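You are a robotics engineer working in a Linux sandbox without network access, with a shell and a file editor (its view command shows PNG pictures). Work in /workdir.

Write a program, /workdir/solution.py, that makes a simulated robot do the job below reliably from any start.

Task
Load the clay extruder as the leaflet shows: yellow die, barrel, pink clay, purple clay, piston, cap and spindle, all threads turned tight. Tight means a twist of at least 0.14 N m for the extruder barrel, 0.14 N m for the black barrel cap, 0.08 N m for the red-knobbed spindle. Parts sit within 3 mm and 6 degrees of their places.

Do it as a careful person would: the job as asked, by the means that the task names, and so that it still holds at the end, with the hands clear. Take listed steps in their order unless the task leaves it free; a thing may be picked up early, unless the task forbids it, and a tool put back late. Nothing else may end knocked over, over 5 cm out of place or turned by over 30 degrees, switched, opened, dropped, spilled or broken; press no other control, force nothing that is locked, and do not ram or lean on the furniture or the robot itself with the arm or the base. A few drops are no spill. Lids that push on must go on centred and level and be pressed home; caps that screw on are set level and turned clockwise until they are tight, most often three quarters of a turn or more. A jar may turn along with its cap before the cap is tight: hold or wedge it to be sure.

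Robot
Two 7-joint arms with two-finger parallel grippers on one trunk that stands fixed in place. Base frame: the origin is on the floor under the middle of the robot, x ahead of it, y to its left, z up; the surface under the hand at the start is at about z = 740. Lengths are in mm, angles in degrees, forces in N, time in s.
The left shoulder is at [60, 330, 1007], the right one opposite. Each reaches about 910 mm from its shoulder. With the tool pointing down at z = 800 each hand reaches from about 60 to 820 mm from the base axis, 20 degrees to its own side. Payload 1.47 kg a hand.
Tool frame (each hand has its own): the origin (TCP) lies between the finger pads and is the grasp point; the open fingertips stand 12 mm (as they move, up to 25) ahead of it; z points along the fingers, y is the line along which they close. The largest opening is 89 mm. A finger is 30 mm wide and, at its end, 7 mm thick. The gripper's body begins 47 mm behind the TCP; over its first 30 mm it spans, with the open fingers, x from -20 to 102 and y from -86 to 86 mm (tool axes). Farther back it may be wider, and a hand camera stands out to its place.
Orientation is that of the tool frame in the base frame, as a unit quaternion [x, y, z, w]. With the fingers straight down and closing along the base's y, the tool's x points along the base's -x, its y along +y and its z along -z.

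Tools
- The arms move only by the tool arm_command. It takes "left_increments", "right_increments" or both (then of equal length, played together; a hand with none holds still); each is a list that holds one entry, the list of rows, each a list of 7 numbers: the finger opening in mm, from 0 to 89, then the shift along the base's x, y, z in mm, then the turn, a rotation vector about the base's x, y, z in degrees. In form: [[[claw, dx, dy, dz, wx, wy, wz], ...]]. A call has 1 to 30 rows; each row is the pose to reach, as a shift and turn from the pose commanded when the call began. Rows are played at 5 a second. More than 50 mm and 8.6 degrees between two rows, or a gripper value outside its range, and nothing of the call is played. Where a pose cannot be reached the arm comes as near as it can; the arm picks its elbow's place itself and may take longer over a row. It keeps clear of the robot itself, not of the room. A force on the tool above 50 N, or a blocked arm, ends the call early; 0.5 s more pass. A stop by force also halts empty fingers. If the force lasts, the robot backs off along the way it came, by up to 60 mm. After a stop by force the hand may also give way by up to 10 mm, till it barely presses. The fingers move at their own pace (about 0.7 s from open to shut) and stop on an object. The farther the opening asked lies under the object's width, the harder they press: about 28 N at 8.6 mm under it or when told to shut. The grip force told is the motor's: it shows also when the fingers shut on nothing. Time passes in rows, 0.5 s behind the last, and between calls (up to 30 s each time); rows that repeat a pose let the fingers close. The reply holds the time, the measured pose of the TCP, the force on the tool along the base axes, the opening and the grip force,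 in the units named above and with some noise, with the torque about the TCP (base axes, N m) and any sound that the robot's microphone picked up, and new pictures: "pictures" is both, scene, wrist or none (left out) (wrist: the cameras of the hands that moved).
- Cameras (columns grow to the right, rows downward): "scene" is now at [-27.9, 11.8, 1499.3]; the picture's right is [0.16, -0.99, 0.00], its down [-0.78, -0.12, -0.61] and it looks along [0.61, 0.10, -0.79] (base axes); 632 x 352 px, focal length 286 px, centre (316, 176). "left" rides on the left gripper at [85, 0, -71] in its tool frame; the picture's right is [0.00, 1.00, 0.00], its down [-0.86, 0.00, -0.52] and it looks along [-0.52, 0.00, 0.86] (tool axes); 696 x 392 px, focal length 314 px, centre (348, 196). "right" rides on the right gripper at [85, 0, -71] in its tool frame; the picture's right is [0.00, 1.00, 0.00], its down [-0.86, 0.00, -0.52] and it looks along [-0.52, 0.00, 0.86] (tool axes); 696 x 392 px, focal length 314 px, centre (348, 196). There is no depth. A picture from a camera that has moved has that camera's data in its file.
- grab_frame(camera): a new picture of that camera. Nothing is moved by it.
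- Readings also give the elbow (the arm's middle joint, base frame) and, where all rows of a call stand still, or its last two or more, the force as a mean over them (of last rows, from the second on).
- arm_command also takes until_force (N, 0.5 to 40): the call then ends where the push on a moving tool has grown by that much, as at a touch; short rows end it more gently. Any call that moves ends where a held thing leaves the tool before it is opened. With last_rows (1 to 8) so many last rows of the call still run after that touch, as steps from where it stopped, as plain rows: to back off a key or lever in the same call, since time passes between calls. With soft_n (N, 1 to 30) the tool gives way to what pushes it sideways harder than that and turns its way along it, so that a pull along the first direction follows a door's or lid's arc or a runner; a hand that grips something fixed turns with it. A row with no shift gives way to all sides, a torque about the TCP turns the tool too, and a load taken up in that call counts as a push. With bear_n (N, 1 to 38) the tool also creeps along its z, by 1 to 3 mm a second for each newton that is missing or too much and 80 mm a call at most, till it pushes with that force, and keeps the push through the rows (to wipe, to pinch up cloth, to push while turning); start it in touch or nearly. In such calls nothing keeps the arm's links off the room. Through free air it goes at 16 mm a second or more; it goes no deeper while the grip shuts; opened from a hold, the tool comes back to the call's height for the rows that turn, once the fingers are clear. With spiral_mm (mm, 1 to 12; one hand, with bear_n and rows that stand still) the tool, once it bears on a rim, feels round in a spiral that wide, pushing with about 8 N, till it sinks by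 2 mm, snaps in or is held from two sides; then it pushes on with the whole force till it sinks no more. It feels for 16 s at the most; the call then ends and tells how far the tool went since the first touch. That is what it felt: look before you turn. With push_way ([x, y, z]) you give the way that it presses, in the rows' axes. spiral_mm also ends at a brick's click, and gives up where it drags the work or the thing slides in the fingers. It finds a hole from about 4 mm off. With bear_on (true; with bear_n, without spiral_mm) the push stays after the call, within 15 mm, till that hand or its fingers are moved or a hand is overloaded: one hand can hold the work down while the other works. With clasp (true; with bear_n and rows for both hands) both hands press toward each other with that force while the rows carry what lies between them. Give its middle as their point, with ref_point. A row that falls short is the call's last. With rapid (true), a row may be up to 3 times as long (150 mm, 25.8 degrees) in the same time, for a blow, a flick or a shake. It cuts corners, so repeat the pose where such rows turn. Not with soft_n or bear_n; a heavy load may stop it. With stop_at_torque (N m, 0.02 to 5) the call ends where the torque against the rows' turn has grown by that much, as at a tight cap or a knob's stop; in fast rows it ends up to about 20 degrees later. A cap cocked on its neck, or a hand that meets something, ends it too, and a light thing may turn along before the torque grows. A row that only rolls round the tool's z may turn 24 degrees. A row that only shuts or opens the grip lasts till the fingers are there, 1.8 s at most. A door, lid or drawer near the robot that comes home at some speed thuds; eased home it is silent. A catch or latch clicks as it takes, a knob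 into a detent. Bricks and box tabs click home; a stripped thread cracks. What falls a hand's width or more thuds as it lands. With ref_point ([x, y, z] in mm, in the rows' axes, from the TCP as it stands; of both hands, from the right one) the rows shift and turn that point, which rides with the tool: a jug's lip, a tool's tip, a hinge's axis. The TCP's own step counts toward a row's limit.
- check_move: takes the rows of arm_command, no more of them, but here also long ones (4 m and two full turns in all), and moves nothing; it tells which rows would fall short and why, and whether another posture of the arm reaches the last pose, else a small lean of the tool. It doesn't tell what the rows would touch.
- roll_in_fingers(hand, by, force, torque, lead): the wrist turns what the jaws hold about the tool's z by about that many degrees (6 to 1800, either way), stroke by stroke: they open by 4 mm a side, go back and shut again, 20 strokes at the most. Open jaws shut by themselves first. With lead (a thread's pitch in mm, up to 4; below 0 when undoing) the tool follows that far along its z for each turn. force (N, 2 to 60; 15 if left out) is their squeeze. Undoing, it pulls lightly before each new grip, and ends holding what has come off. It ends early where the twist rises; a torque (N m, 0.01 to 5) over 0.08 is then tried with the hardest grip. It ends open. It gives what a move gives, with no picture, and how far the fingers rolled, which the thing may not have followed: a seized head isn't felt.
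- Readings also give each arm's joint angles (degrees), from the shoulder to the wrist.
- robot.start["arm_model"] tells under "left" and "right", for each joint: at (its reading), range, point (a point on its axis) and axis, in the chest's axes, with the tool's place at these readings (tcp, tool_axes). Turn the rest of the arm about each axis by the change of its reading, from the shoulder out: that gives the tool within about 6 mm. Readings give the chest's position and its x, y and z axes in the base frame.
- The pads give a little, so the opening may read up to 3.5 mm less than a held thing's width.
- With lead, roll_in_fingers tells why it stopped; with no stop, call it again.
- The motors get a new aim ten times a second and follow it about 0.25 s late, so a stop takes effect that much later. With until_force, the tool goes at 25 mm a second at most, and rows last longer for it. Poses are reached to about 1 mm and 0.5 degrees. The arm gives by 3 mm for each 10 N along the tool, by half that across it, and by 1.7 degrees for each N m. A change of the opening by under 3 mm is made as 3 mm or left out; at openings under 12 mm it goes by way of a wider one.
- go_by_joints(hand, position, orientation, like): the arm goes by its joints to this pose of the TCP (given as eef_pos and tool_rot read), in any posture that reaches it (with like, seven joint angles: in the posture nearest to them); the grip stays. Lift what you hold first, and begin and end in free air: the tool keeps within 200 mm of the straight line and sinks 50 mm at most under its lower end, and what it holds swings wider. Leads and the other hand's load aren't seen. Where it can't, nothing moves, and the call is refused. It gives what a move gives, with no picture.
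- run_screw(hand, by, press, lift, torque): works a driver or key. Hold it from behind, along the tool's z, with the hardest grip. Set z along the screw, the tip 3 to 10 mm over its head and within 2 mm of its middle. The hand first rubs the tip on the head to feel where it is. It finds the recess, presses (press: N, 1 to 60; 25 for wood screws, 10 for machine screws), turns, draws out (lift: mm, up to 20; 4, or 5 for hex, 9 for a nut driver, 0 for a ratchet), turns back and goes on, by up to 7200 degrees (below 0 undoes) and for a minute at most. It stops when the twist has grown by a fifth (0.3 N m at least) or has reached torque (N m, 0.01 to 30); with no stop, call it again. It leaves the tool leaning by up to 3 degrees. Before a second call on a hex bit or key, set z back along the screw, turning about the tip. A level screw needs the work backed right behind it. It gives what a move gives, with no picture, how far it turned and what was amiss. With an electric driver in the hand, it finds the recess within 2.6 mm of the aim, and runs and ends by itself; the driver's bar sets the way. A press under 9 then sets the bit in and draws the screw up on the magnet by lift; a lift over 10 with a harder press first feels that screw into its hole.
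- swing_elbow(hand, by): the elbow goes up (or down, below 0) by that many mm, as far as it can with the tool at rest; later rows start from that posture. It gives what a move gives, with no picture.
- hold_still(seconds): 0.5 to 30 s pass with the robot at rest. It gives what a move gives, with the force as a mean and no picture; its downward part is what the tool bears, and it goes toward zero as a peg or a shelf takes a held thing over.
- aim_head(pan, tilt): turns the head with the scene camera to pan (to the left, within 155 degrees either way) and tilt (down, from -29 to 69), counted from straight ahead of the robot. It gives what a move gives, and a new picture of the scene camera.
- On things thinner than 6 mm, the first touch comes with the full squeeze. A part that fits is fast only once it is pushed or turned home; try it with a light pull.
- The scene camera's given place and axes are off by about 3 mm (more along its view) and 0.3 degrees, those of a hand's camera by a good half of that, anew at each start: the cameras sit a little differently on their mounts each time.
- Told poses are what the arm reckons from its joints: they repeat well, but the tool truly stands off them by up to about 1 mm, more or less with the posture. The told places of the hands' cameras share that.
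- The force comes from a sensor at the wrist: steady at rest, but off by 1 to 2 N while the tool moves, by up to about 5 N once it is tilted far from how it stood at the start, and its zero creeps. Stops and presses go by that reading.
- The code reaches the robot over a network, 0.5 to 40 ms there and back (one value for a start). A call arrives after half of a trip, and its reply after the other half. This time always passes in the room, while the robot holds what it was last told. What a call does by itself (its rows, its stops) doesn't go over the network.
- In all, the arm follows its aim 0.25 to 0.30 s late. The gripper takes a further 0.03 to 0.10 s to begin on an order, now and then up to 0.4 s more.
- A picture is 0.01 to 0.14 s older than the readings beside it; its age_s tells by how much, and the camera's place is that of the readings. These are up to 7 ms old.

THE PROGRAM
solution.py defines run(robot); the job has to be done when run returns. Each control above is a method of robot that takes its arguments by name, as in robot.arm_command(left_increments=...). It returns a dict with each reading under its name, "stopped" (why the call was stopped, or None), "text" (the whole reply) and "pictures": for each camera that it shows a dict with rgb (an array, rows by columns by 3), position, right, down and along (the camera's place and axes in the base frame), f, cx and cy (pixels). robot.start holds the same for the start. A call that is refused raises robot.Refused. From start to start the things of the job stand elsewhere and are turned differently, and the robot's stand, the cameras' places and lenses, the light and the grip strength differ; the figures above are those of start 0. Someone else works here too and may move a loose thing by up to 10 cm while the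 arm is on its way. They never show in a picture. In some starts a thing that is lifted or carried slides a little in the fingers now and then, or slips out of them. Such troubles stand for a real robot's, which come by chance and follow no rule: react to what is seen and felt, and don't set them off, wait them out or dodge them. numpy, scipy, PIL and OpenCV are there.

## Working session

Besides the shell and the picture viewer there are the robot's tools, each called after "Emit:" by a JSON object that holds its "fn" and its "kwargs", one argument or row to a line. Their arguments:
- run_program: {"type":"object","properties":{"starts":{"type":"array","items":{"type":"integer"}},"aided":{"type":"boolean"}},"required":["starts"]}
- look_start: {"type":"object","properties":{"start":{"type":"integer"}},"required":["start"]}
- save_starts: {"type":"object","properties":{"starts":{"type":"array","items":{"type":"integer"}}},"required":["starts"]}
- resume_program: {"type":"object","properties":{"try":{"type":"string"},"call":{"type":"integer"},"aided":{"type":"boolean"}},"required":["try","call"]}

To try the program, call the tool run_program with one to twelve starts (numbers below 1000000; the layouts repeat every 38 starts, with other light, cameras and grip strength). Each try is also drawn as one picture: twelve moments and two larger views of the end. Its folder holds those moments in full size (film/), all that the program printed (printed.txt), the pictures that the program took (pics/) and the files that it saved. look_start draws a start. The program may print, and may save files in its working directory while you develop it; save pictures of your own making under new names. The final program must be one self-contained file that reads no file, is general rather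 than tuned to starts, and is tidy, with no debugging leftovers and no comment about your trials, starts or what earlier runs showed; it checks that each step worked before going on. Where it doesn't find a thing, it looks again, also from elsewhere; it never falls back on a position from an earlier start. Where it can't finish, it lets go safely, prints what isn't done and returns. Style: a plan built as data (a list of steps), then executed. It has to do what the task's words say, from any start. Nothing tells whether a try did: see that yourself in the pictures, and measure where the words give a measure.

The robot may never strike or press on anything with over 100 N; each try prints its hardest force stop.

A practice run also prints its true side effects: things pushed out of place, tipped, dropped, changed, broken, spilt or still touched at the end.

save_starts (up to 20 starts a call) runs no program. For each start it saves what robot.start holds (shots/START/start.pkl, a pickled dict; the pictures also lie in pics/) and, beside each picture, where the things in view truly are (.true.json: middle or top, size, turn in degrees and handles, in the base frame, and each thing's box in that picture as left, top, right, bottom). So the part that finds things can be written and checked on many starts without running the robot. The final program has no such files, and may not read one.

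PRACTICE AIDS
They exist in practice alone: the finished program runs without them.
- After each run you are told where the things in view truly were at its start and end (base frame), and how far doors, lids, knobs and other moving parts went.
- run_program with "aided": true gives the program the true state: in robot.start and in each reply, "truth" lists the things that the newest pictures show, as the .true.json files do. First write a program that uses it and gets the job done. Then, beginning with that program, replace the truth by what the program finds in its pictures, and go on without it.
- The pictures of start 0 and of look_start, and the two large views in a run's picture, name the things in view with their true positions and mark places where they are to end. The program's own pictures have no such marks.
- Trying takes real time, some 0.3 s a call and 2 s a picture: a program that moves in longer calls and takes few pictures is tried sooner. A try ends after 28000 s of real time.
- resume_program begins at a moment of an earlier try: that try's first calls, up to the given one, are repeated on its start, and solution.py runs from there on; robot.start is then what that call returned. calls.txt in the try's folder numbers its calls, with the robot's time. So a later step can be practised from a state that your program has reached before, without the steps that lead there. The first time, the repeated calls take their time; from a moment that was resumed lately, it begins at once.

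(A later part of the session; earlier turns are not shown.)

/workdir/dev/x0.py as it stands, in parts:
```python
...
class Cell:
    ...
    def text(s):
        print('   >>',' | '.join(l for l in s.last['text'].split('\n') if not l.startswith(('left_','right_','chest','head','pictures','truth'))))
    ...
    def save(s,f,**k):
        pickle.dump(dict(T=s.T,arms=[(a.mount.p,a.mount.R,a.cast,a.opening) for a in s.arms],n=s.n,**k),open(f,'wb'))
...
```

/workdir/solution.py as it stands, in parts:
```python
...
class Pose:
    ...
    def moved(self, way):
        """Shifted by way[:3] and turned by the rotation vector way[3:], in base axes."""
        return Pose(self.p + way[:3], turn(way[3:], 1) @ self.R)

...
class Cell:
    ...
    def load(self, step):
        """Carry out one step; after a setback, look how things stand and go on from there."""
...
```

```bash
cd /workdir; (python dev/k1.py $(seq 37 -1 19) > logs/k1_b.txt 2>&1 &); sleep 560; cat logs/k1_a.txt | cut -c1-150 | head -100
```

```text
== 0
   yellow die [l c157 lean0 pit0 w24 o16 h[ 0. 24.]] gap 39 15s
   barrel [l c101 lean30 pit75 w29 o16 h[ 0. 20.]] gap 60 7s
   pink clay [l c39 lean0 pit0 w19 o16 h[ 0. 24.]] gap 60 11s
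   purple clay [l c37 lean0 pit0 w19 o16 h[ 0. 24.]] gap 60 8s
   piston [l c115 lean0 pit0 w19 o16 h[ 0. 25.]] gap 28 28s
   cap [l c35 lean0 pit0 w38 o16 h[ 0. 20.]] gap 50 12s
   spindle [r c246 lean11 pit75 w34 o16 h[37. 29.]] gap 28 10s
== 1
   yellow die [l c163 lean0 pit0 w24 o16 h[ 0. 24.]] gap 40 14s
   barrel [l c101 lean6 pit90 w29 o16 h[20. 17.]] gap 52 6s
   pink clay [l c41 lean0 pit0 w19 o16 h[ 0. 24.]] jump78 gap 42 11s
   purple clay [l c41 lean0 pit0 w19 o16 h[ 0. 24.]] gap 60 11s
   piston [l c101 lean0 pit0 w19 o16 h[ 0. 25.]] gap 28 29s
   cap [l c33 lean0 pit0 w38 o16 h[ 0. 20.]] gap 44 13s
   spindle [r c102 lean2 pit75 w8 o16 h[-5. 19.]] gap 58 7s
== 2
   yellow die [l c160 lean0 pit0 w24 o16 h[ 0. 24.]] gap 60 16s
   barrel [l c100 lean36 pit60 w29 o16 h[-0. 20.]] gap 54 6s
   pink clay [l c51 lean0 pit0 w19 o16 h[ 0. 24.]] gap 31 11s
   purple clay [l c52 lean0 pit0 w19 o16 h[ 0. 23.]] gap 31 9s
   piston jump77 [l c131 lean0 pit0 w19 o16 h[ 0. 25.]] gap 42 25s
   cap [l c39 lean0 pit0 w38 o16 h[ 0. 20.]] gap 31 10s
   spindle jump83 [r c131 lean18 pit75 w34 o16 h[32. 28.]] gap 25 12s
== 3
   yellow die [l c150 lean0 pit0 w24 o16 h[ 0. 24.]] gap 43 19s
   barrel [l c89 lean36 pit60 w29 o16 h[-0. 20.]] gap 60 7s
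   pink clay [l c44 lean0 pit0 w19 o16 h[ 0. 24.]] gap 60 14s
   purple clay [l c39 lean0 pit0 w19 o16 h[ 0. 24.]] gap 60 11s
   piston [l c111 lean0 pit0 w19 o16 h[ 0. 25.]] gap 43 30s
   cap [l c35 lean0 pit0 w38 o16 h[ 0. 20.]] gap 41 13s
   spindle [r c101 lean1 pit75 w34 o16 h[-27.  24.]] gap 60 6s
== 4
   yellow die [l c142 lean0 pit0 w24 o16 h[ 0. 24.]] gap 60 22s
   barrel [l c79 lean21 pit75 w29 o16 h[ 0. 17.]] gap 60 6s
   pink clay [l c41 lean0 pit0 w19 o16 h[ 0. 24.]] gap 44 11s
   purple clay [r c60 lean0 pit0 w19 o16 h[ 0. 24.]] gap 43 21s
   piston [l c162 lean0 pit90 w19 o16 h[16. 20.]] jump85 gap 60 16s
   cap [l c33 lean0 pit0 w38 o16 h[ 0. 20.]] gap 44 14s
   spindle [r c92 lean7 pit60 w34 o16 h[-15.  26.]] gap 60 7s
== 5
   yellow die [l c230 lean20 pit60 w24 o16 h[15. 23.]] gap 60 12s
   barrel [r c104 lean6 pit90 w29 o16 h[20. 17.]] gap 60 7s
   pink clay [r c42 lean0 pit0 w19 o16 h[ 0. 24.]] gap 27 12s
   purple clay [r c41 lean0 pit0 w19 o16 h[ 0. 24.]] gap 54 18s
   piston [r c107 lean0 pit0 w19 o16 h[ 0. 25.]] jump61 gap 28 31s
   cap [r c42 lean0 pit0 w38 o16 h[ 0. 20.]] jump84 gap 31 13s
   spindle [r c69 lean2 pit75 w34 o16 h[31. 25.]] gap 60 7s
== 6
   yellow die [l c179 lean0 pit0 w24 o16 h[ 0. 24.]] gap 25 17s
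   barrel [r c84 lean21 pit75 w29 o16 h[ 0. 17.]] gap 60 7s
   pink clay [r c54 lean0 pit0 w19 o16 h[ 0. 24.]] jump89 gap 51 18s
   purple clay [l c45 lean0 pit0 w19 o16 h[ 0. 24.]] gap 46 15s
   piston [r c167 lean0 pit90 w19 o16 h[16. 20.]] gap 60 14s
   cap [l c35 lean0 pit0 w38 o16 h[ 0. 20.]] jump89 gap 28 11s
   spindle [r c84 lean1 pit75 w8 o16 h[-5. 19.]] gap 60 7s
== 7
   yellow die [r c251 lean60 pit60 w24 o16 h[-15.  23.]] gap 57 21s
   barrel [r c101 lean21 pit75 w29 o16 h[ 0. 20.]] gap 49 8s
   pink clay [r c41 lean0 pit0 w19 o16 h[ 0. 24.]] gap 29 13s
   purple clay [r c75 lean15 pit15 w19 o16 h[ 2. 25.]] gap 53 20s
   piston [r c99 lean0 pit0 w19 o16 h[ 0. 25.]] gap 29 27s
   cap [r c46 lean14 pit30 w38 o16 h[ 4. 19.]] gap 43 10s
   spindle [r c82 lean2 pit75 w8 o16 h[ 5. 19.]] gap 60 6s
== 8
   yellow die [l c169 lean0 pit0 w24 o16 h[ 0. 24.]] gap 25 16s
   barrel [r c87 lean36 pit60 w29 o16 h[-0. 20.]] jump64 gap 60 7s
   pink clay [l c47 lean0 pit0 w19 o16 h[ 0. 24.]] gap 46 19s
   purple clay [r c51 lean0 pit0 w19 o16 h[ 0. 24.]] jump86 gap 22 17s
   piston [r c112 lean0 pit0 w19 o16 h[ 0. 25.]] jump86 gap 48 27s
   cap [l c36 lean0 pit0 w38 o16 h[ 0. 20.]] jump86 gap 28 11s
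   spindle [r c71 lean9 pit60 w34 o16 h[-29.  34.]] gap 60 7s
== 9
   yellow die [l c231 lean19 pit60 w24 o16 h[15. 23.]] gap 60 13s
   barrel [r c157 lean16 pit90 w29 o16 h[10. 20.]] gap 57 8s
   pink clay [r c49 lean0 pit0 w19 o16 h[ 0. 24.]] gap 26 19s
   purple clay [r c51 lean0 pit0 w19 o16 h[ 0. 24.]] gap 26 13s
   piston [r c104 lean0 pit0 w19 o16 h[ 0. 25.]] gap 54 15s
   cap [l c45 lean0 pit0 w38 o16 h[ 0. 20.]] jump87 jump87 gap 30 15s
   spindle [r c82 lean2 pit75 w8 o16 h[-5. 19.]] jump67 gap 55 6s
== 10
   yellow die [l c194 lean0 pit0 w24 o16 h[ 0. 24.]] gap 25 18s
   barrel [r c80 lean21 pit75 w29 o16 h[ 0. 17.]] jump65 gap 60 7s
```

```bash
cd /workdir; cmp solution.py old/solution_045.py && echo "solution = 045"; pgrep -f k1.py; grep -c == logs/k1_a.txt logs/k1_b.txt; cat logs/k1_a.txt logs/k1_b.txt | grep -n "RELAY\|Setback\|GIVEUP\|unreach\|Error\|Traceback" | cut -c1-200; cat logs/k1_a.txt logs/k1_b.txt | grep -o " c[0-9]* " | tr -d 'c ' | sort -n | tail -8 | tr '\n' ' '; cat logs/k1_a.txt logs/k1_b.txt | grep -o "gap [-0-9]*" | sort -k2 -n | head -3
```

```text
solution = 045
13891
13916
logs/k1_a.txt:12
logs/k1_b.txt:8
210 230 231 236 246 250 251 253 gap 22
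gap 23
gap 23
```

```bash
cd /workdir; ./mk; cp solution.py old/solution_050.py; diff old/solution_045.py solution.py
```

```text
1590 solution.py
226c226
<                 (15.5, 0, 7.7, 0, 20), (15.5, 0, 14, 20, 38), (18, 1, 28, 38, 56), (18, 8, 42, 56, 85))]
---
>                 (15.5, 0, 7.7, 0, 7), (15.5, 0, 14, 7, 38), (18, 1, 28, 38, 56), (18, 8, 42, 56, 85))]
```

Emit:
{"fn": "run_program", "kwargs": {
  "starts": [1037,1038,1039,1040,1041,1042,1043,1044,1045,1046,1047,1048],
  "aided": false
}}

```text
start 1037: the program ran to its end; ended at 1267 s after 491 calls; force stops 0; side effects: none; picture: runs/050_start1037/film.png
truly, at the start (base frame, mm): yellow hair die middle [743.0, 69.0, 754.0], turned -85.0 degrees; pink clay slug middle [452.0, -88.0, 760.0], turned 29.0 degrees; purple clay slug middle [450.0, -179.0, 760.0], turned -154.0 degrees; brass piston middle [491.0, -58.0, 757.0], turned -94.0 degrees; extruder barrel middle [699.0, -257.0, 768.0], turned 142.0 degrees; black barrel cap middle [472.0, 20.0, 758.0], turned 6.0 degrees; red-knobbed spindle middle [612.0, -331.0, 760.0], turned 171.0 degrees; extruder stand middle [581.0, -50.0, 783.0], turned -90.0 degrees; green rope die middle [640.0, 105.0, 754.0], turned -90.0 degrees; brown work board middle [595.0, -50.0, 759.0], turned -90.0 degrees; red ribbon die middle [695.0, 135.0, 754.0], turned -90.0 degrees
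truly, at the end (base frame, mm): extruder barrel middle [575.0, -50.0, 847.0], turned -86.0 degrees; black barrel cap middle [575.0, -50.0, 888.0], turned 145.0 degrees; red-knobbed spindle middle [575.0, -50.0, 920.0], turned 118.0 degrees; clay doughnut middle [540.0, 530.0, 749.0], turned 90.0 degrees; charm tin middle [550.0, 620.0, 750.0], turned -100.0 degrees
Loaded: yellow die.
Loaded: barrel.
Loaded: pink clay.
Loaded: purple clay.
Setback: the fingers did not close on the piston.
Loaded: piston.
Loaded: cap.
Loaded: spindle.

start 1038: the program ran to its end; ended at 1263 s after 490 calls; force stops 0; side effects: none; picture: runs/050_start1038/film.png
truly, at the start (base frame, mm): yellow hair die middle [642.0, 116.0, 754.0], turned -61.0 degrees; pink clay slug middle [515.0, -195.0, 760.0], turned -60.0 degrees; purple clay slug middle [503.0, -78.0, 760.0], turned 119.0 degrees; brass piston middle [604.0, 14.0, 757.0], turned 104.0 degrees; extruder barrel middle [732.0, -196.0, 768.0], turned -86.0 degrees; black barrel cap middle [502.0, 145.0, 758.0], turned -163.0 degrees; red-knobbed spindle middle [670.0, -388.0, 755.0], turned -16.0 degrees; green rope die middle [690.0, 55.0, 754.0], turned -90.0 degrees; extruder stand middle [631.0, -100.0, 783.0], turned -90.0 degrees; red ribbon die middle [745.0, 85.0, 754.0], turned -90.0 degrees; brown work board middle [645.0, -100.0, 759.0], turned -90.0 degrees
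truly, at the end (base frame, mm): extruder barrel middle [625.0, -100.0, 847.0], turned -165.0 degrees; black barrel cap middle [625.0, -100.0, 888.0], turned 52.0 degrees; red-knobbed spindle middle [625.0, -100.0, 920.0], turned -88.0 degrees; clay doughnut middle [590.0, 480.0, 749.0], turned 90.0 degrees; charm tin middle [600.0, 570.0, 750.0], turned -100.0 degrees
Loaded: yellow die.
Loaded: barrel.
Loaded: pink clay.
Loaded: purple clay.
Loaded: piston.
Loaded: cap.
Loaded: spindle.

start 1039: the program ran to its end; ended at 1252 s after 500 calls; force stops 0; side effects: none; picture: runs/050_start1039/film.png
truly, at the start (base frame, mm): yellow hair die middle [714.0, 214.0, 754.0], turned 9.0 degrees; pink clay slug middle [485.0, 37.0, 760.0], turned -111.0 degrees; purple clay slug middle [426.0, 87.0, 751.0], turned -66.0 degrees; brass piston middle [510.0, 186.0, 757.0], turned 8.0 degrees; extruder barrel middle [579.0, 219.0, 768.0], turned 173.0 degrees; black barrel cap middle [490.0, 386.0, 758.0], turned -117.0 degrees; red-knobbed spindle middle [628.0, -185.0, 760.0], turned -14.0 degrees; extruder stand middle [581.0, 100.0, 783.0], turned -90.0 degrees; brown work board middle [595.0, 100.0, 759.0], turned -90.0 degrees; green rope die middle [640.0, 255.0, 754.0], turned -90.0 degrees; red ribbon die middle [695.0, 285.0, 754.0], turned -90.0 degrees; extruder leaflet middle [879.0, 142.0, 873.0], turned -87.0 degrees
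truly, at the end (base frame, mm): extruder barrel middle [574.0, 100.0, 847.0], turned 119.0 degrees; black barrel cap middle [574.0, 100.0, 888.0], turned -177.0 degrees; red-knobbed spindle middle [574.0, 100.0, 920.0], turned 40.0 degrees; green rope die middle [640.0, 255.0, 754.0], turned -90.0 degrees; clay doughnut middle [540.0, 680.0, 749.0], turned 90.0 degrees; red ribbon die middle [695.0, 285.0, 754.0], turned -90.0 degrees
Loaded: yellow die.
Loaded: barrel.
Loaded: pink clay.
Loaded: purple clay.
Loaded: piston.
Loaded: cap.
Loaded: spindle.

start 1040: the program ran to its end; ended at 1187 s after 469 calls; force stops 0; side effects: none; picture: runs/050_start1040/film.png
truly, at the start (base frame, mm): yellow hair die middle [694.0, -165.0, 754.0], turned -174.0 degrees; pink clay slug middle [424.0, -285.0, 751.0], turned -123.0 degrees; purple clay slug middle [456.0, -12.0, 760.0], turned -36.0 degrees; brass piston middle [526.0, -372.0, 757.0], turned -7.0 degrees; extruder barrel middle [720.0, -277.0, 768.0], turned 135.0 degrees; black barrel cap middle [508.0, 189.0, 758.0], turned 50.0 degrees; red-knobbed spindle middle [695.0, -357.0, 760.0], turned 22.0 degrees; green rope die middle [640.0, 55.0, 754.0], turned -90.0 degrees; extruder stand middle [581.0, -100.0, 783.0], turned -90.0 degrees; brown work board middle [595.0, -100.0, 759.0], turned -90.0 degrees; red ribbon die middle [695.0, 85.0, 754.0], turned -90.0 degrees
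truly, at the end (base frame, mm): extruder barrel middle [574.0, -100.0, 847.0], turned -101.0 degrees; black barrel cap middle [574.0, -100.0, 888.0], turned 31.0 degrees; red-knobbed spindle middle [574.0, -100.0, 920.0], turned -7.0 degrees; clay doughnut middle [540.0, 480.0, 749.0], turned 90.0 degrees; charm tin middle [550.0, 570.0, 750.0], turned -100.0 degrees
Loaded: yellow die.
Loaded: barrel.
Loaded: pink clay.
Loaded: purple clay.
Loaded: piston.
Loaded: cap.
Loaded: spindle.

start 1041: the program ran to its end; ended at 1324 s after 520 calls; force stops 0; side effects: none; picture: runs/050_start1041/film.png
truly, at the start (base frame, mm): yellow hair die middle [587.0, 87.0, 754.0], turned 94.0 degrees; pink clay slug middle [461.0, -61.0, 760.0], turned -71.0 degrees; purple clay slug middle [470.0, -23.0, 760.0], turned -144.0 degrees; brass piston middle [482.0, -287.0, 757.0], turned 31.0 degrees; extruder barrel middle [730.0, 131.0, 768.0], turned 97.0 degrees; black barrel cap middle [446.0, 78.0, 758.0], turned -90.0 degrees; red-knobbed spindle middle [587.0, -230.0, 760.0], turned 68.0 degrees; extruder stand middle [581.0, 0.0, 783.0], turned -90.0 degrees; brown work board middle [595.0, 0.0, 759.0], turned -90.0 degrees; green rope die middle [640.0, 155.0, 754.0], turned -90.0 degrees; red ribbon die middle [695.0, 185.0, 754.0], turned -90.0 degrees
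truly, at the end (base frame, mm): extruder barrel middle [575.0, 0.0, 847.0], turned 142.0 degrees; black barrel cap middle [575.0, 0.0, 888.0], turned -95.0 degrees; red-knobbed spindle middle [575.0, 0.0, 920.0], turned 88.0 degrees; clay doughnut middle [540.0, 580.0, 749.0], turned 90.0 degrees; charm tin middle [550.0, 670.0, 750.0], turned -100.0 degrees
Loaded: yellow die.
Loaded: barrel.
Loaded: pink clay.
Loaded: purple clay.
Loaded: piston.
Loaded: cap.
Loaded: spindle.

start 1042: the program ran to its end; ended at 1318 s after 526 calls; force stops 0; side effects: none; picture: runs/050_start1042/film.png
truly, at the start (base frame, mm): yellow hair die middle [632.0, 142.0, 754.0], turned -29.0 degrees; pink clay slug middle [513.0, -174.0, 760.0], turned 8.0 degrees; purple clay slug middle [571.0, -289.0, 760.0], turned 179.0 degrees; brass piston middle [541.0, 78.0, 757.0], turned -13.0 degrees; extruder barrel middle [741.0, -84.0, 768.0], turned -12.0 degrees; black barrel cap middle [565.0, 291.0, 758.0], turned -134.0 degrees; red-knobbed spindle middle [666.0, -285.0, 760.0], turned 161.0 degrees; extruder stand middle [631.0, 0.0, 783.0], turned -90.0 degrees; brown work board middle [645.0, 0.0, 759.0], turned -90.0 degrees
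truly, at the end (base frame, mm): extruder barrel middle [625.0, 1.0, 847.0], turned 165.0 degrees; black barrel cap middle [625.0, 1.0, 888.0], turned -71.0 degrees; red-knobbed spindle middle [625.0, 1.0, 920.0], turned -11.0 degrees; clay doughnut middle [590.0, 580.0, 749.0], turned 90.0 degrees; charm tin middle [600.0, 670.0, 750.0], turned -100.0 degrees
Loaded: yellow die.
Loaded: barrel.
Loaded: pink clay.
Loaded: purple clay.
Loaded: piston.
Loaded: cap.
Loaded: spindle.

start 1043: the program ran to its end; ended at 1375 s after 544 calls; force stops 0; side effects: none; picture: runs/050_start1043/film.png
truly, at the start (base frame, mm): yellow hair die middle [582.0, 199.0, 754.0], turned -101.0 degrees; pink clay slug middle [449.0, 115.0, 760.0], turned -57.0 degrees; purple clay slug middle [423.0, -73.0, 751.0], turned 34.0 degrees; brass piston middle [522.0, 233.0, 757.0], turned -78.0 degrees; extruder barrel middle [749.0, -64.0, 764.0], turned 62.0 degrees; black barrel cap middle [510.0, 309.0, 758.0], turned 35.0 degrees; red-knobbed spindle middle [745.0, -175.0, 756.0], turned 24.0 degrees; extruder stand middle [581.0, 50.0, 783.0], turned -90.0 degrees; brown work board middle [595.0, 50.0, 759.0], turned -90.0 degrees; green rope die middle [640.0, 205.0, 754.0], turned -90.0 degrees; red ribbon die middle [695.0, 235.0, 754.0], turned -90.0 degrees
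truly, at the end (base frame, mm): extruder barrel middle [575.0, 50.0, 847.0], turned 169.0 degrees; black barrel cap middle [575.0, 50.0, 888.0], turned -174.0 degrees; red-knobbed spindle middle [575.0, 50.0, 920.0], turned 3.0 degrees; clay doughnut middle [540.0, 630.0, 749.0], turned 90.0 degrees; green rope die middle [640.0, 205.0, 754.0], turned -90.0 degrees; charm tin middle [550.0, 720.0, 750.0], turned -100.0 degrees
Loaded: yellow die.
Loaded: barrel.
Loaded: pink clay.
Loaded: purple clay.
Loaded: piston.
Loaded: cap.
Setback: the spindle slipped out of the fingers.
Loaded: spindle.

start 1044: the program ran to its end; ended at 1221 s after 477 calls; force stops 0; side effects: none; picture: runs/050_start1044/film.png
truly, at the start (base frame, mm): yellow hair die middle [613.0, 150.0, 754.0], turned 28.0 degrees; pink clay slug middle [416.0, 137.0, 749.0], turned 79.0 degrees; purple clay slug middle [501.0, -128.0, 760.0], turned 10.0 degrees; brass piston middle [452.0, 73.0, 757.0], turned 173.0 degrees; extruder barrel middle [722.0, 4.0, 768.0], turned 121.0 degrees; black barrel cap middle [507.0, 297.0, 758.0], turned 167.0 degrees; red-knobbed spindle middle [559.0, -240.0, 755.0], turned 120.0 degrees; extruder stand middle [581.0, 50.0, 783.0], turned -90.0 degrees; brown work board middle [595.0, 50.0, 759.0], turned -90.0 degrees; green rope die middle [640.0, 205.0, 754.0], turned -90.0 degrees; red ribbon die middle [695.0, 235.0, 754.0], turned -90.0 degrees
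truly, at the end (base frame, mm): extruder barrel middle [574.0, 50.0, 847.0], turned 137.0 degrees; black barrel cap middle [574.0, 50.0, 888.0], turned -70.0 degrees; red-knobbed spindle middle [574.0, 50.0, 920.0], turned 3.0 degrees; clay doughnut middle [540.0, 630.0, 749.0], turned 90.0 degrees; green rope die middle [640.0, 205.0, 754.0], turned -90.0 degrees; charm tin middle [550.0, 720.0, 750.0], turned -100.0 degrees
Loaded: yellow die.
Loaded: barrel.
Loaded: pink clay.
Loaded: purple clay.
Loaded: piston.
Loaded: cap.
Loaded: spindle.

start 1045: the program ran to its end; ended at 1193 s after 493 calls; force stops 0; side effects: none; picture: runs/050_start1045/film.png
truly, at the start (base frame, mm): yellow hair die middle [607.0, 204.0, 754.0], turned 25.0 degrees; pink clay slug middle [420.0, -69.0, 749.0], turned -80.0 degrees; purple clay slug middle [521.0, -91.0, 760.0], turned -105.0 degrees; brass piston middle [419.0, 133.0, 748.0], turned 152.0 degrees; extruder barrel middle [777.0, 116.0, 759.0], turned -7.0 degrees; black barrel cap middle [505.0, 242.0, 758.0], turned 37.0 degrees; red-knobbed spindle middle [561.0, -264.0, 760.0], turned -114.0 degrees; extruder stand middle [581.0, 0.0, 783.0], turned -90.0 degrees; green rope die middle [640.0, 155.0, 754.0], turned -90.0 degrees; brown work board middle [595.0, 0.0, 759.0], turned -90.0 degrees; red ribbon die middle [695.0, 185.0, 754.0], turned -90.0 degrees
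truly, at the end (base frame, mm): extruder barrel middle [575.0, 1.0, 847.0], turned -148.0 degrees; black barrel cap middle [575.0, 1.0, 888.0], turned -59.0 degrees; red-knobbed spindle middle [575.0, 1.0, 920.0], turned 10.0 degrees; clay doughnut middle [540.0, 580.0, 749.0], turned 90.0 degrees; charm tin middle [550.0, 670.0, 750.0], turned -100.0 degrees
Loaded: yellow die.
Loaded: barrel.
Loaded: pink clay.
Loaded: purple clay.
Loaded: piston.
Loaded: cap.
Loaded: spindle.

start 1046: the program ran to its end; ended at 1316 s after 500 calls; force stops 0; side effects: none; picture: runs/050_start1046/film.png
truly, at the start (base frame, mm): yellow hair die middle [750.0, 105.0, 752.0], turned 112.0 degrees; pink clay slug middle [534.0, 396.0, 760.0], turned 58.0 degrees; purple clay slug middle [528.0, -194.0, 760.0], turned -58.0 degrees; brass piston middle [481.0, 24.0, 757.0], turned -18.0 degrees; extruder barrel middle [661.0, -69.0, 768.0], turned 180.0 degrees; black barrel cap middle [553.0, 222.0, 758.0], turned -2.0 degrees; red-knobbed spindle middle [699.0, -139.0, 760.0], turned 125.0 degrees; extruder stand middle [581.0, 100.0, 783.0], turned -90.0 degrees; brown work board middle [595.0, 100.0, 759.0], turned -90.0 degrees; green rope die middle [640.0, 255.0, 754.0], turned -90.0 degrees; red ribbon die middle [695.0, 285.0, 754.0], turned -90.0 degrees
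truly, at the end (base frame, mm): extruder barrel middle [575.0, 100.0, 847.0], turned 113.0 degrees; black barrel cap middle [575.0, 100.0, 888.0], turned -165.0 degrees; red-knobbed spindle middle [575.0, 100.0, 920.0], turned 75.0 degrees; green rope die middle [640.0, 255.0, 754.0], turned -90.0 degrees; clay doughnut middle [540.0, 680.0, 749.0], turned 90.0 degrees; red ribbon die middle [695.0, 285.0, 754.0], turned -90.0 degrees
Loaded: yellow die.
Loaded: barrel.
Loaded: pink clay.
Loaded: purple clay.
Setback: the fingers did not close on the piston.
Loaded: piston.
Loaded: cap.
Loaded: spindle.

start 1047: the program ran to its end; ended at 1208 s after 486 calls; force stops 0; side effects: none; picture: runs/050_start1047/film.png
truly, at the start (base frame, mm): yellow hair die middle [718.0, 3.0, 754.0], turned -145.0 degrees; pink clay slug middle [413.0, 107.0, 749.0], turned -87.0 degrees; purple clay slug middle [456.0, 47.0, 760.0], turned 19.0 degrees; brass piston middle [481.0, 184.0, 757.0], turned 68.0 degrees; extruder barrel middle [685.0, 89.0, 768.0], turned 1.0 degrees; black barrel cap middle [447.0, 240.0, 758.0], turned 137.0 degrees; red-knobbed spindle middle [589.0, -242.0, 760.0], turned -164.0 degrees; extruder stand middle [581.0, 0.0, 783.0], turned -90.0 degrees; brown work board middle [595.0, 0.0, 759.0], turned -90.0 degrees; green rope die middle [640.0, 155.0, 754.0], turned -90.0 degrees
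truly, at the end (base frame, mm): extruder barrel middle [575.0, 0.0, 847.0], turned 73.0 degrees; black barrel cap middle [575.0, 0.0, 888.0], turned -60.0 degrees; red-knobbed spindle middle [575.0, 0.0, 920.0], turned 100.0 degrees; clay doughnut middle [540.0, 580.0, 749.0], turned 90.0 degrees; charm tin middle [550.0, 670.0, 750.0], turned -100.0 degrees
Loaded: yellow die.
Loaded: barrel.
Loaded: pink clay.
Loaded: purple clay.
Loaded: piston.
Loaded: cap.
Loaded: spindle.

start 1048: the program ran to its end; ended at 1299 s after 495 calls; force stops 0; side effects: none; picture: runs/050_start1048/film.png
truly, at the start (base frame, mm): yellow hair die middle [725.0, -19.0, 754.0], turned 102.0 degrees; pink clay slug middle [414.0, 122.0, 749.0], turned 88.0 degrees; purple clay slug middle [477.0, -82.0, 760.0], turned -44.0 degrees; brass piston middle [466.0, -228.0, 757.0], turned -55.0 degrees; extruder barrel middle [696.0, -194.0, 768.0], turned 90.0 degrees; black barrel cap middle [493.0, 93.0, 758.0], turned -34.0 degrees; red-knobbed spindle middle [682.0, -377.0, 760.0], turned -175.0 degrees; green rope die middle [640.0, 55.0, 754.0], turned -90.0 degrees; extruder stand middle [581.0, -100.0, 783.0], turned -90.0 degrees; red ribbon die middle [695.0, 85.0, 754.0], turned -90.0 degrees; brown work board middle [595.0, -100.0, 759.0], turned -90.0 degrees
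truly, at the end (base frame, mm): extruder barrel middle [575.0, -100.0, 847.0], turned -128.0 degrees; black barrel cap middle [575.0, -100.0, 888.0], turned 5.0 degrees; red-knobbed spindle middle [575.0, -100.0, 920.0], turned 96.0 degrees; clay doughnut middle [540.0, 480.0, 749.0], turned 90.0 degrees; charm tin middle [550.0, 570.0, 750.0], turned -100.0 degrees
Setback: the yellow die is no longer where it was.
Loaded: yellow die.
Loaded: barrel.
Loaded: pink clay.
Loaded: purple clay.
Loaded: piston.
Loaded: cap.
Loaded: spindle.
```

```bash
cd /workdir
cmp solution.py old/solution_050.py && echo same; grep -c == logs/k1_a.txt logs/k1_b.txt; cat logs/k1_a.txt logs/k1_b.txt | grep -n "RELAY\|Setback\|GIVEUP\|unreach\|Error\|Traceback" | cut -c1-200
cat > dev/h3.py <<'E'
import sys,json,glob,numpy as np
from PIL import Image,ImageDraw
rows=[]
for run,P in (('050_start1037',(491,-58,757)),('050_start1046',(481,24,757)),('045_start1013',(516,-156,757))):
    fs=[f for f in sorted(glob.glob(f'/workdir/runs/{run}/pics/*.png')) if 'scene' not in f]
    ims=[]
    for f in fs[30:50]:
        j=json.load(open(f[:-4]+'.json')); d=np.array(P)-np.array(j['position']); z=d@j['along']
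        if z<20 or np.linalg.norm(d)>270 or j['along'][2]>-.75: continue
        u=j['cx']+j['f']*(d@j['right'])/z; v=j['cy']+j['f']*(d@j['down'])/z; h=45*j['f']/z
        if not(0<u<696 and 0<v<392): continue
        im=Image.open(f).convert('RGB').crop((u-h,v-h,u+h,v+h)).resize((200,200),Image.BICUBIC)
        D=ImageDraw.Draw(im); D.text((2,2),run[-4:]+' '+f.split('/')[-1][:-4],fill=(255,255,0)); D.ellipse([98,98,102,102],fill=(0,255,0)); ims.append(im)
    rows.append(ims)
M=Image.new('RGB',(200*max(map(len,rows)),200*len(rows)))
for r,ims in enumerate(rows):
    for k,i in enumerate(ims): M.paste(i,(k*200,r*200))
M.save('/workdir/v/a.png')
E
python dev/h3.py
```

```text
same
logs/k1_a.txt:19
logs/k1_b.txt:19
98:   yellow die [l c210 lean0 pit0 w24 o16 h[ 0. 24.]] jump67 jump188 jump103 jump145 unreach gap 48 28s
```

View /workdir/v/a.png

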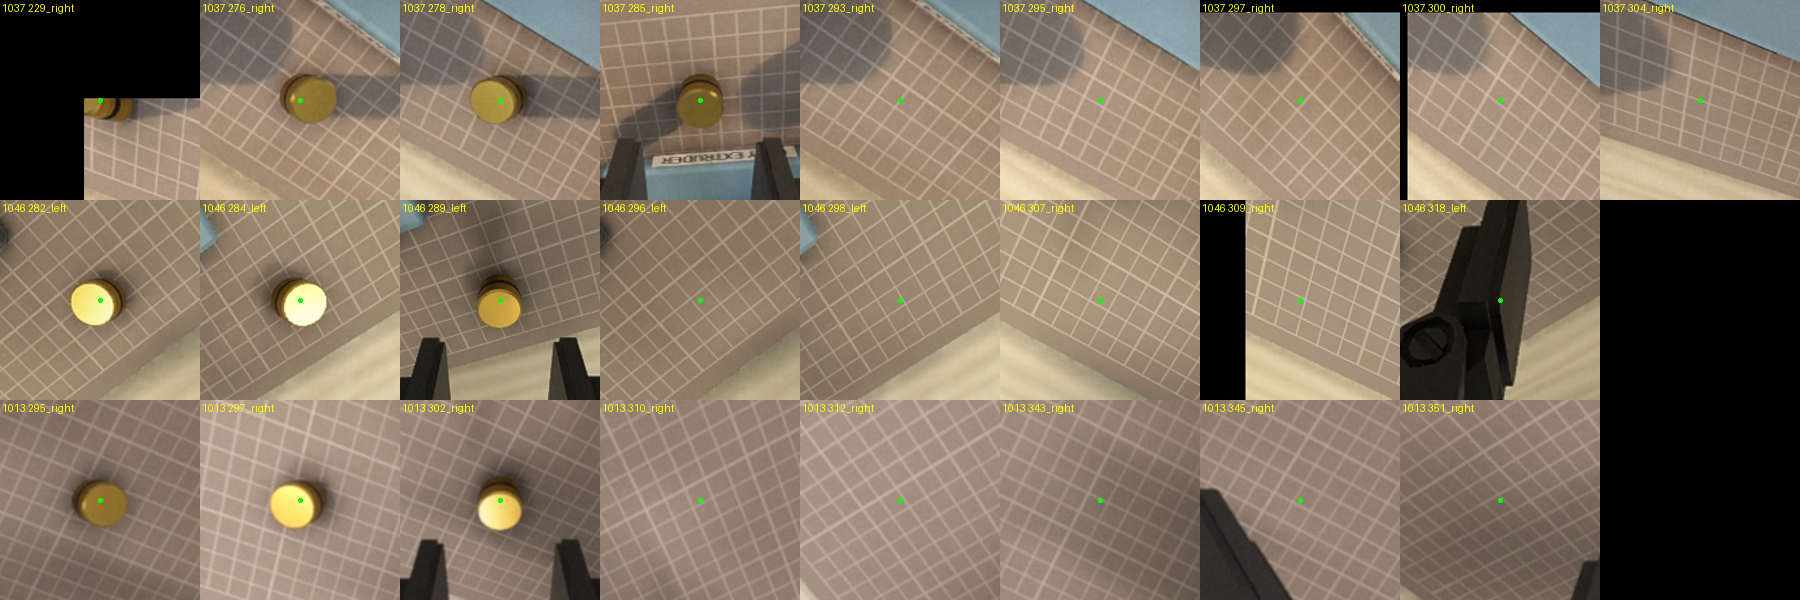

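```bash
cd /workdir; python - <<'E'
from PIL import Image,ImageDraw
import glob
fs=['050_start1037/pics/276_right','050_start1046/pics/282_left','045_start1013/pics/295_right','050_start1037/pics/293_right','050_start1046/pics/296_left','045_start1013/pics/310_right']
M=Image.new('RGB',(3*600,2*338))
for k,f in enumerate(fs):
    im=Image.open(f'runs/{f}.png').convert('RGB').resize((600,338)); ImageDraw.Draw(im).text((2,2),f,fill=(255,0,0)); M.paste(im,(k%3*600,k//3*338))
M.save('v/a.png')
E
```

```text
(no output)
```

View /workdir/v/a.png

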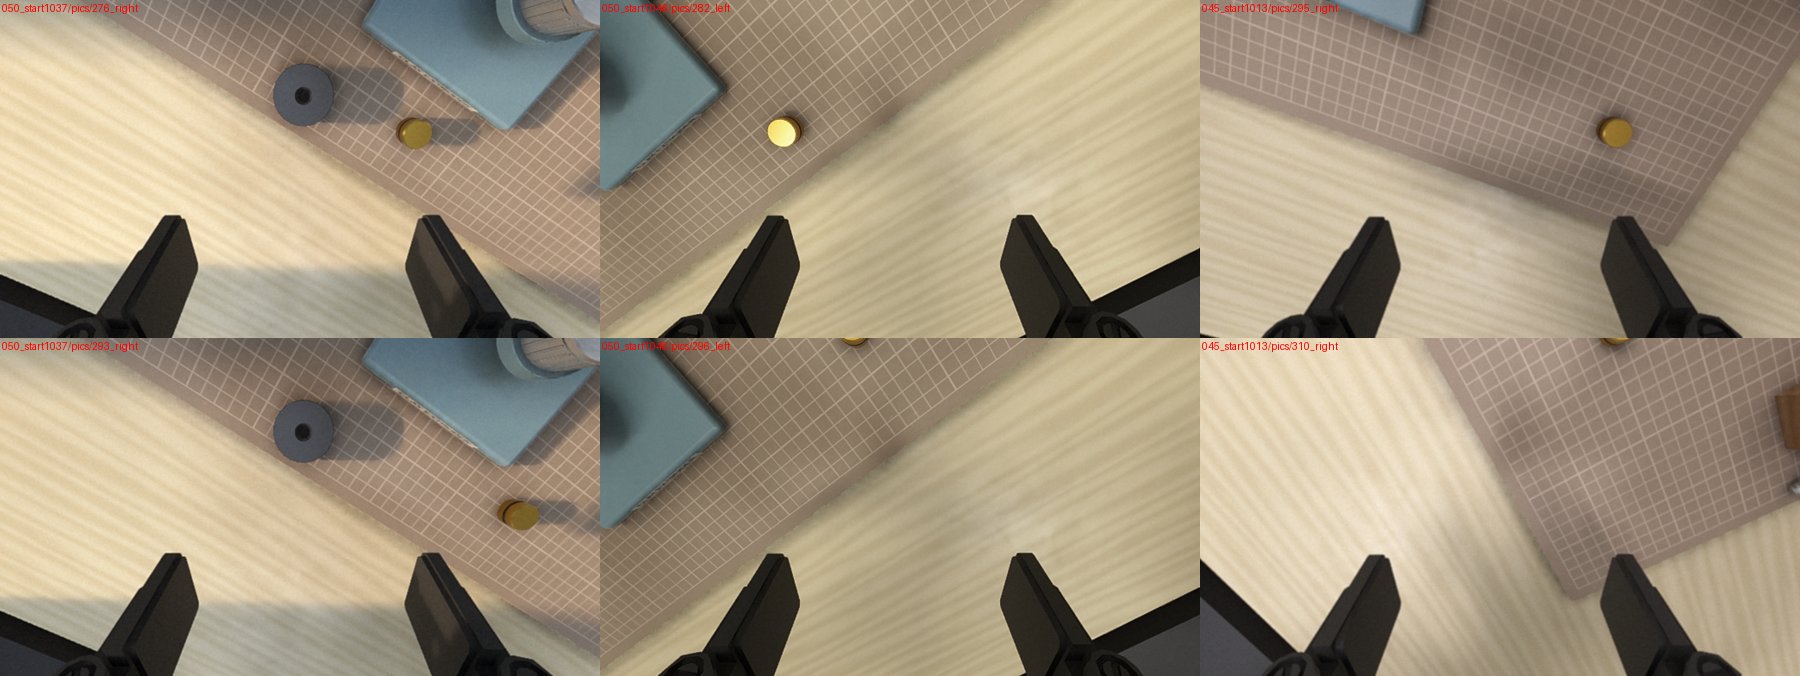

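```bash
cd /workdir; cmp solution.py old/solution_050.py && echo same
```

```text
same
```

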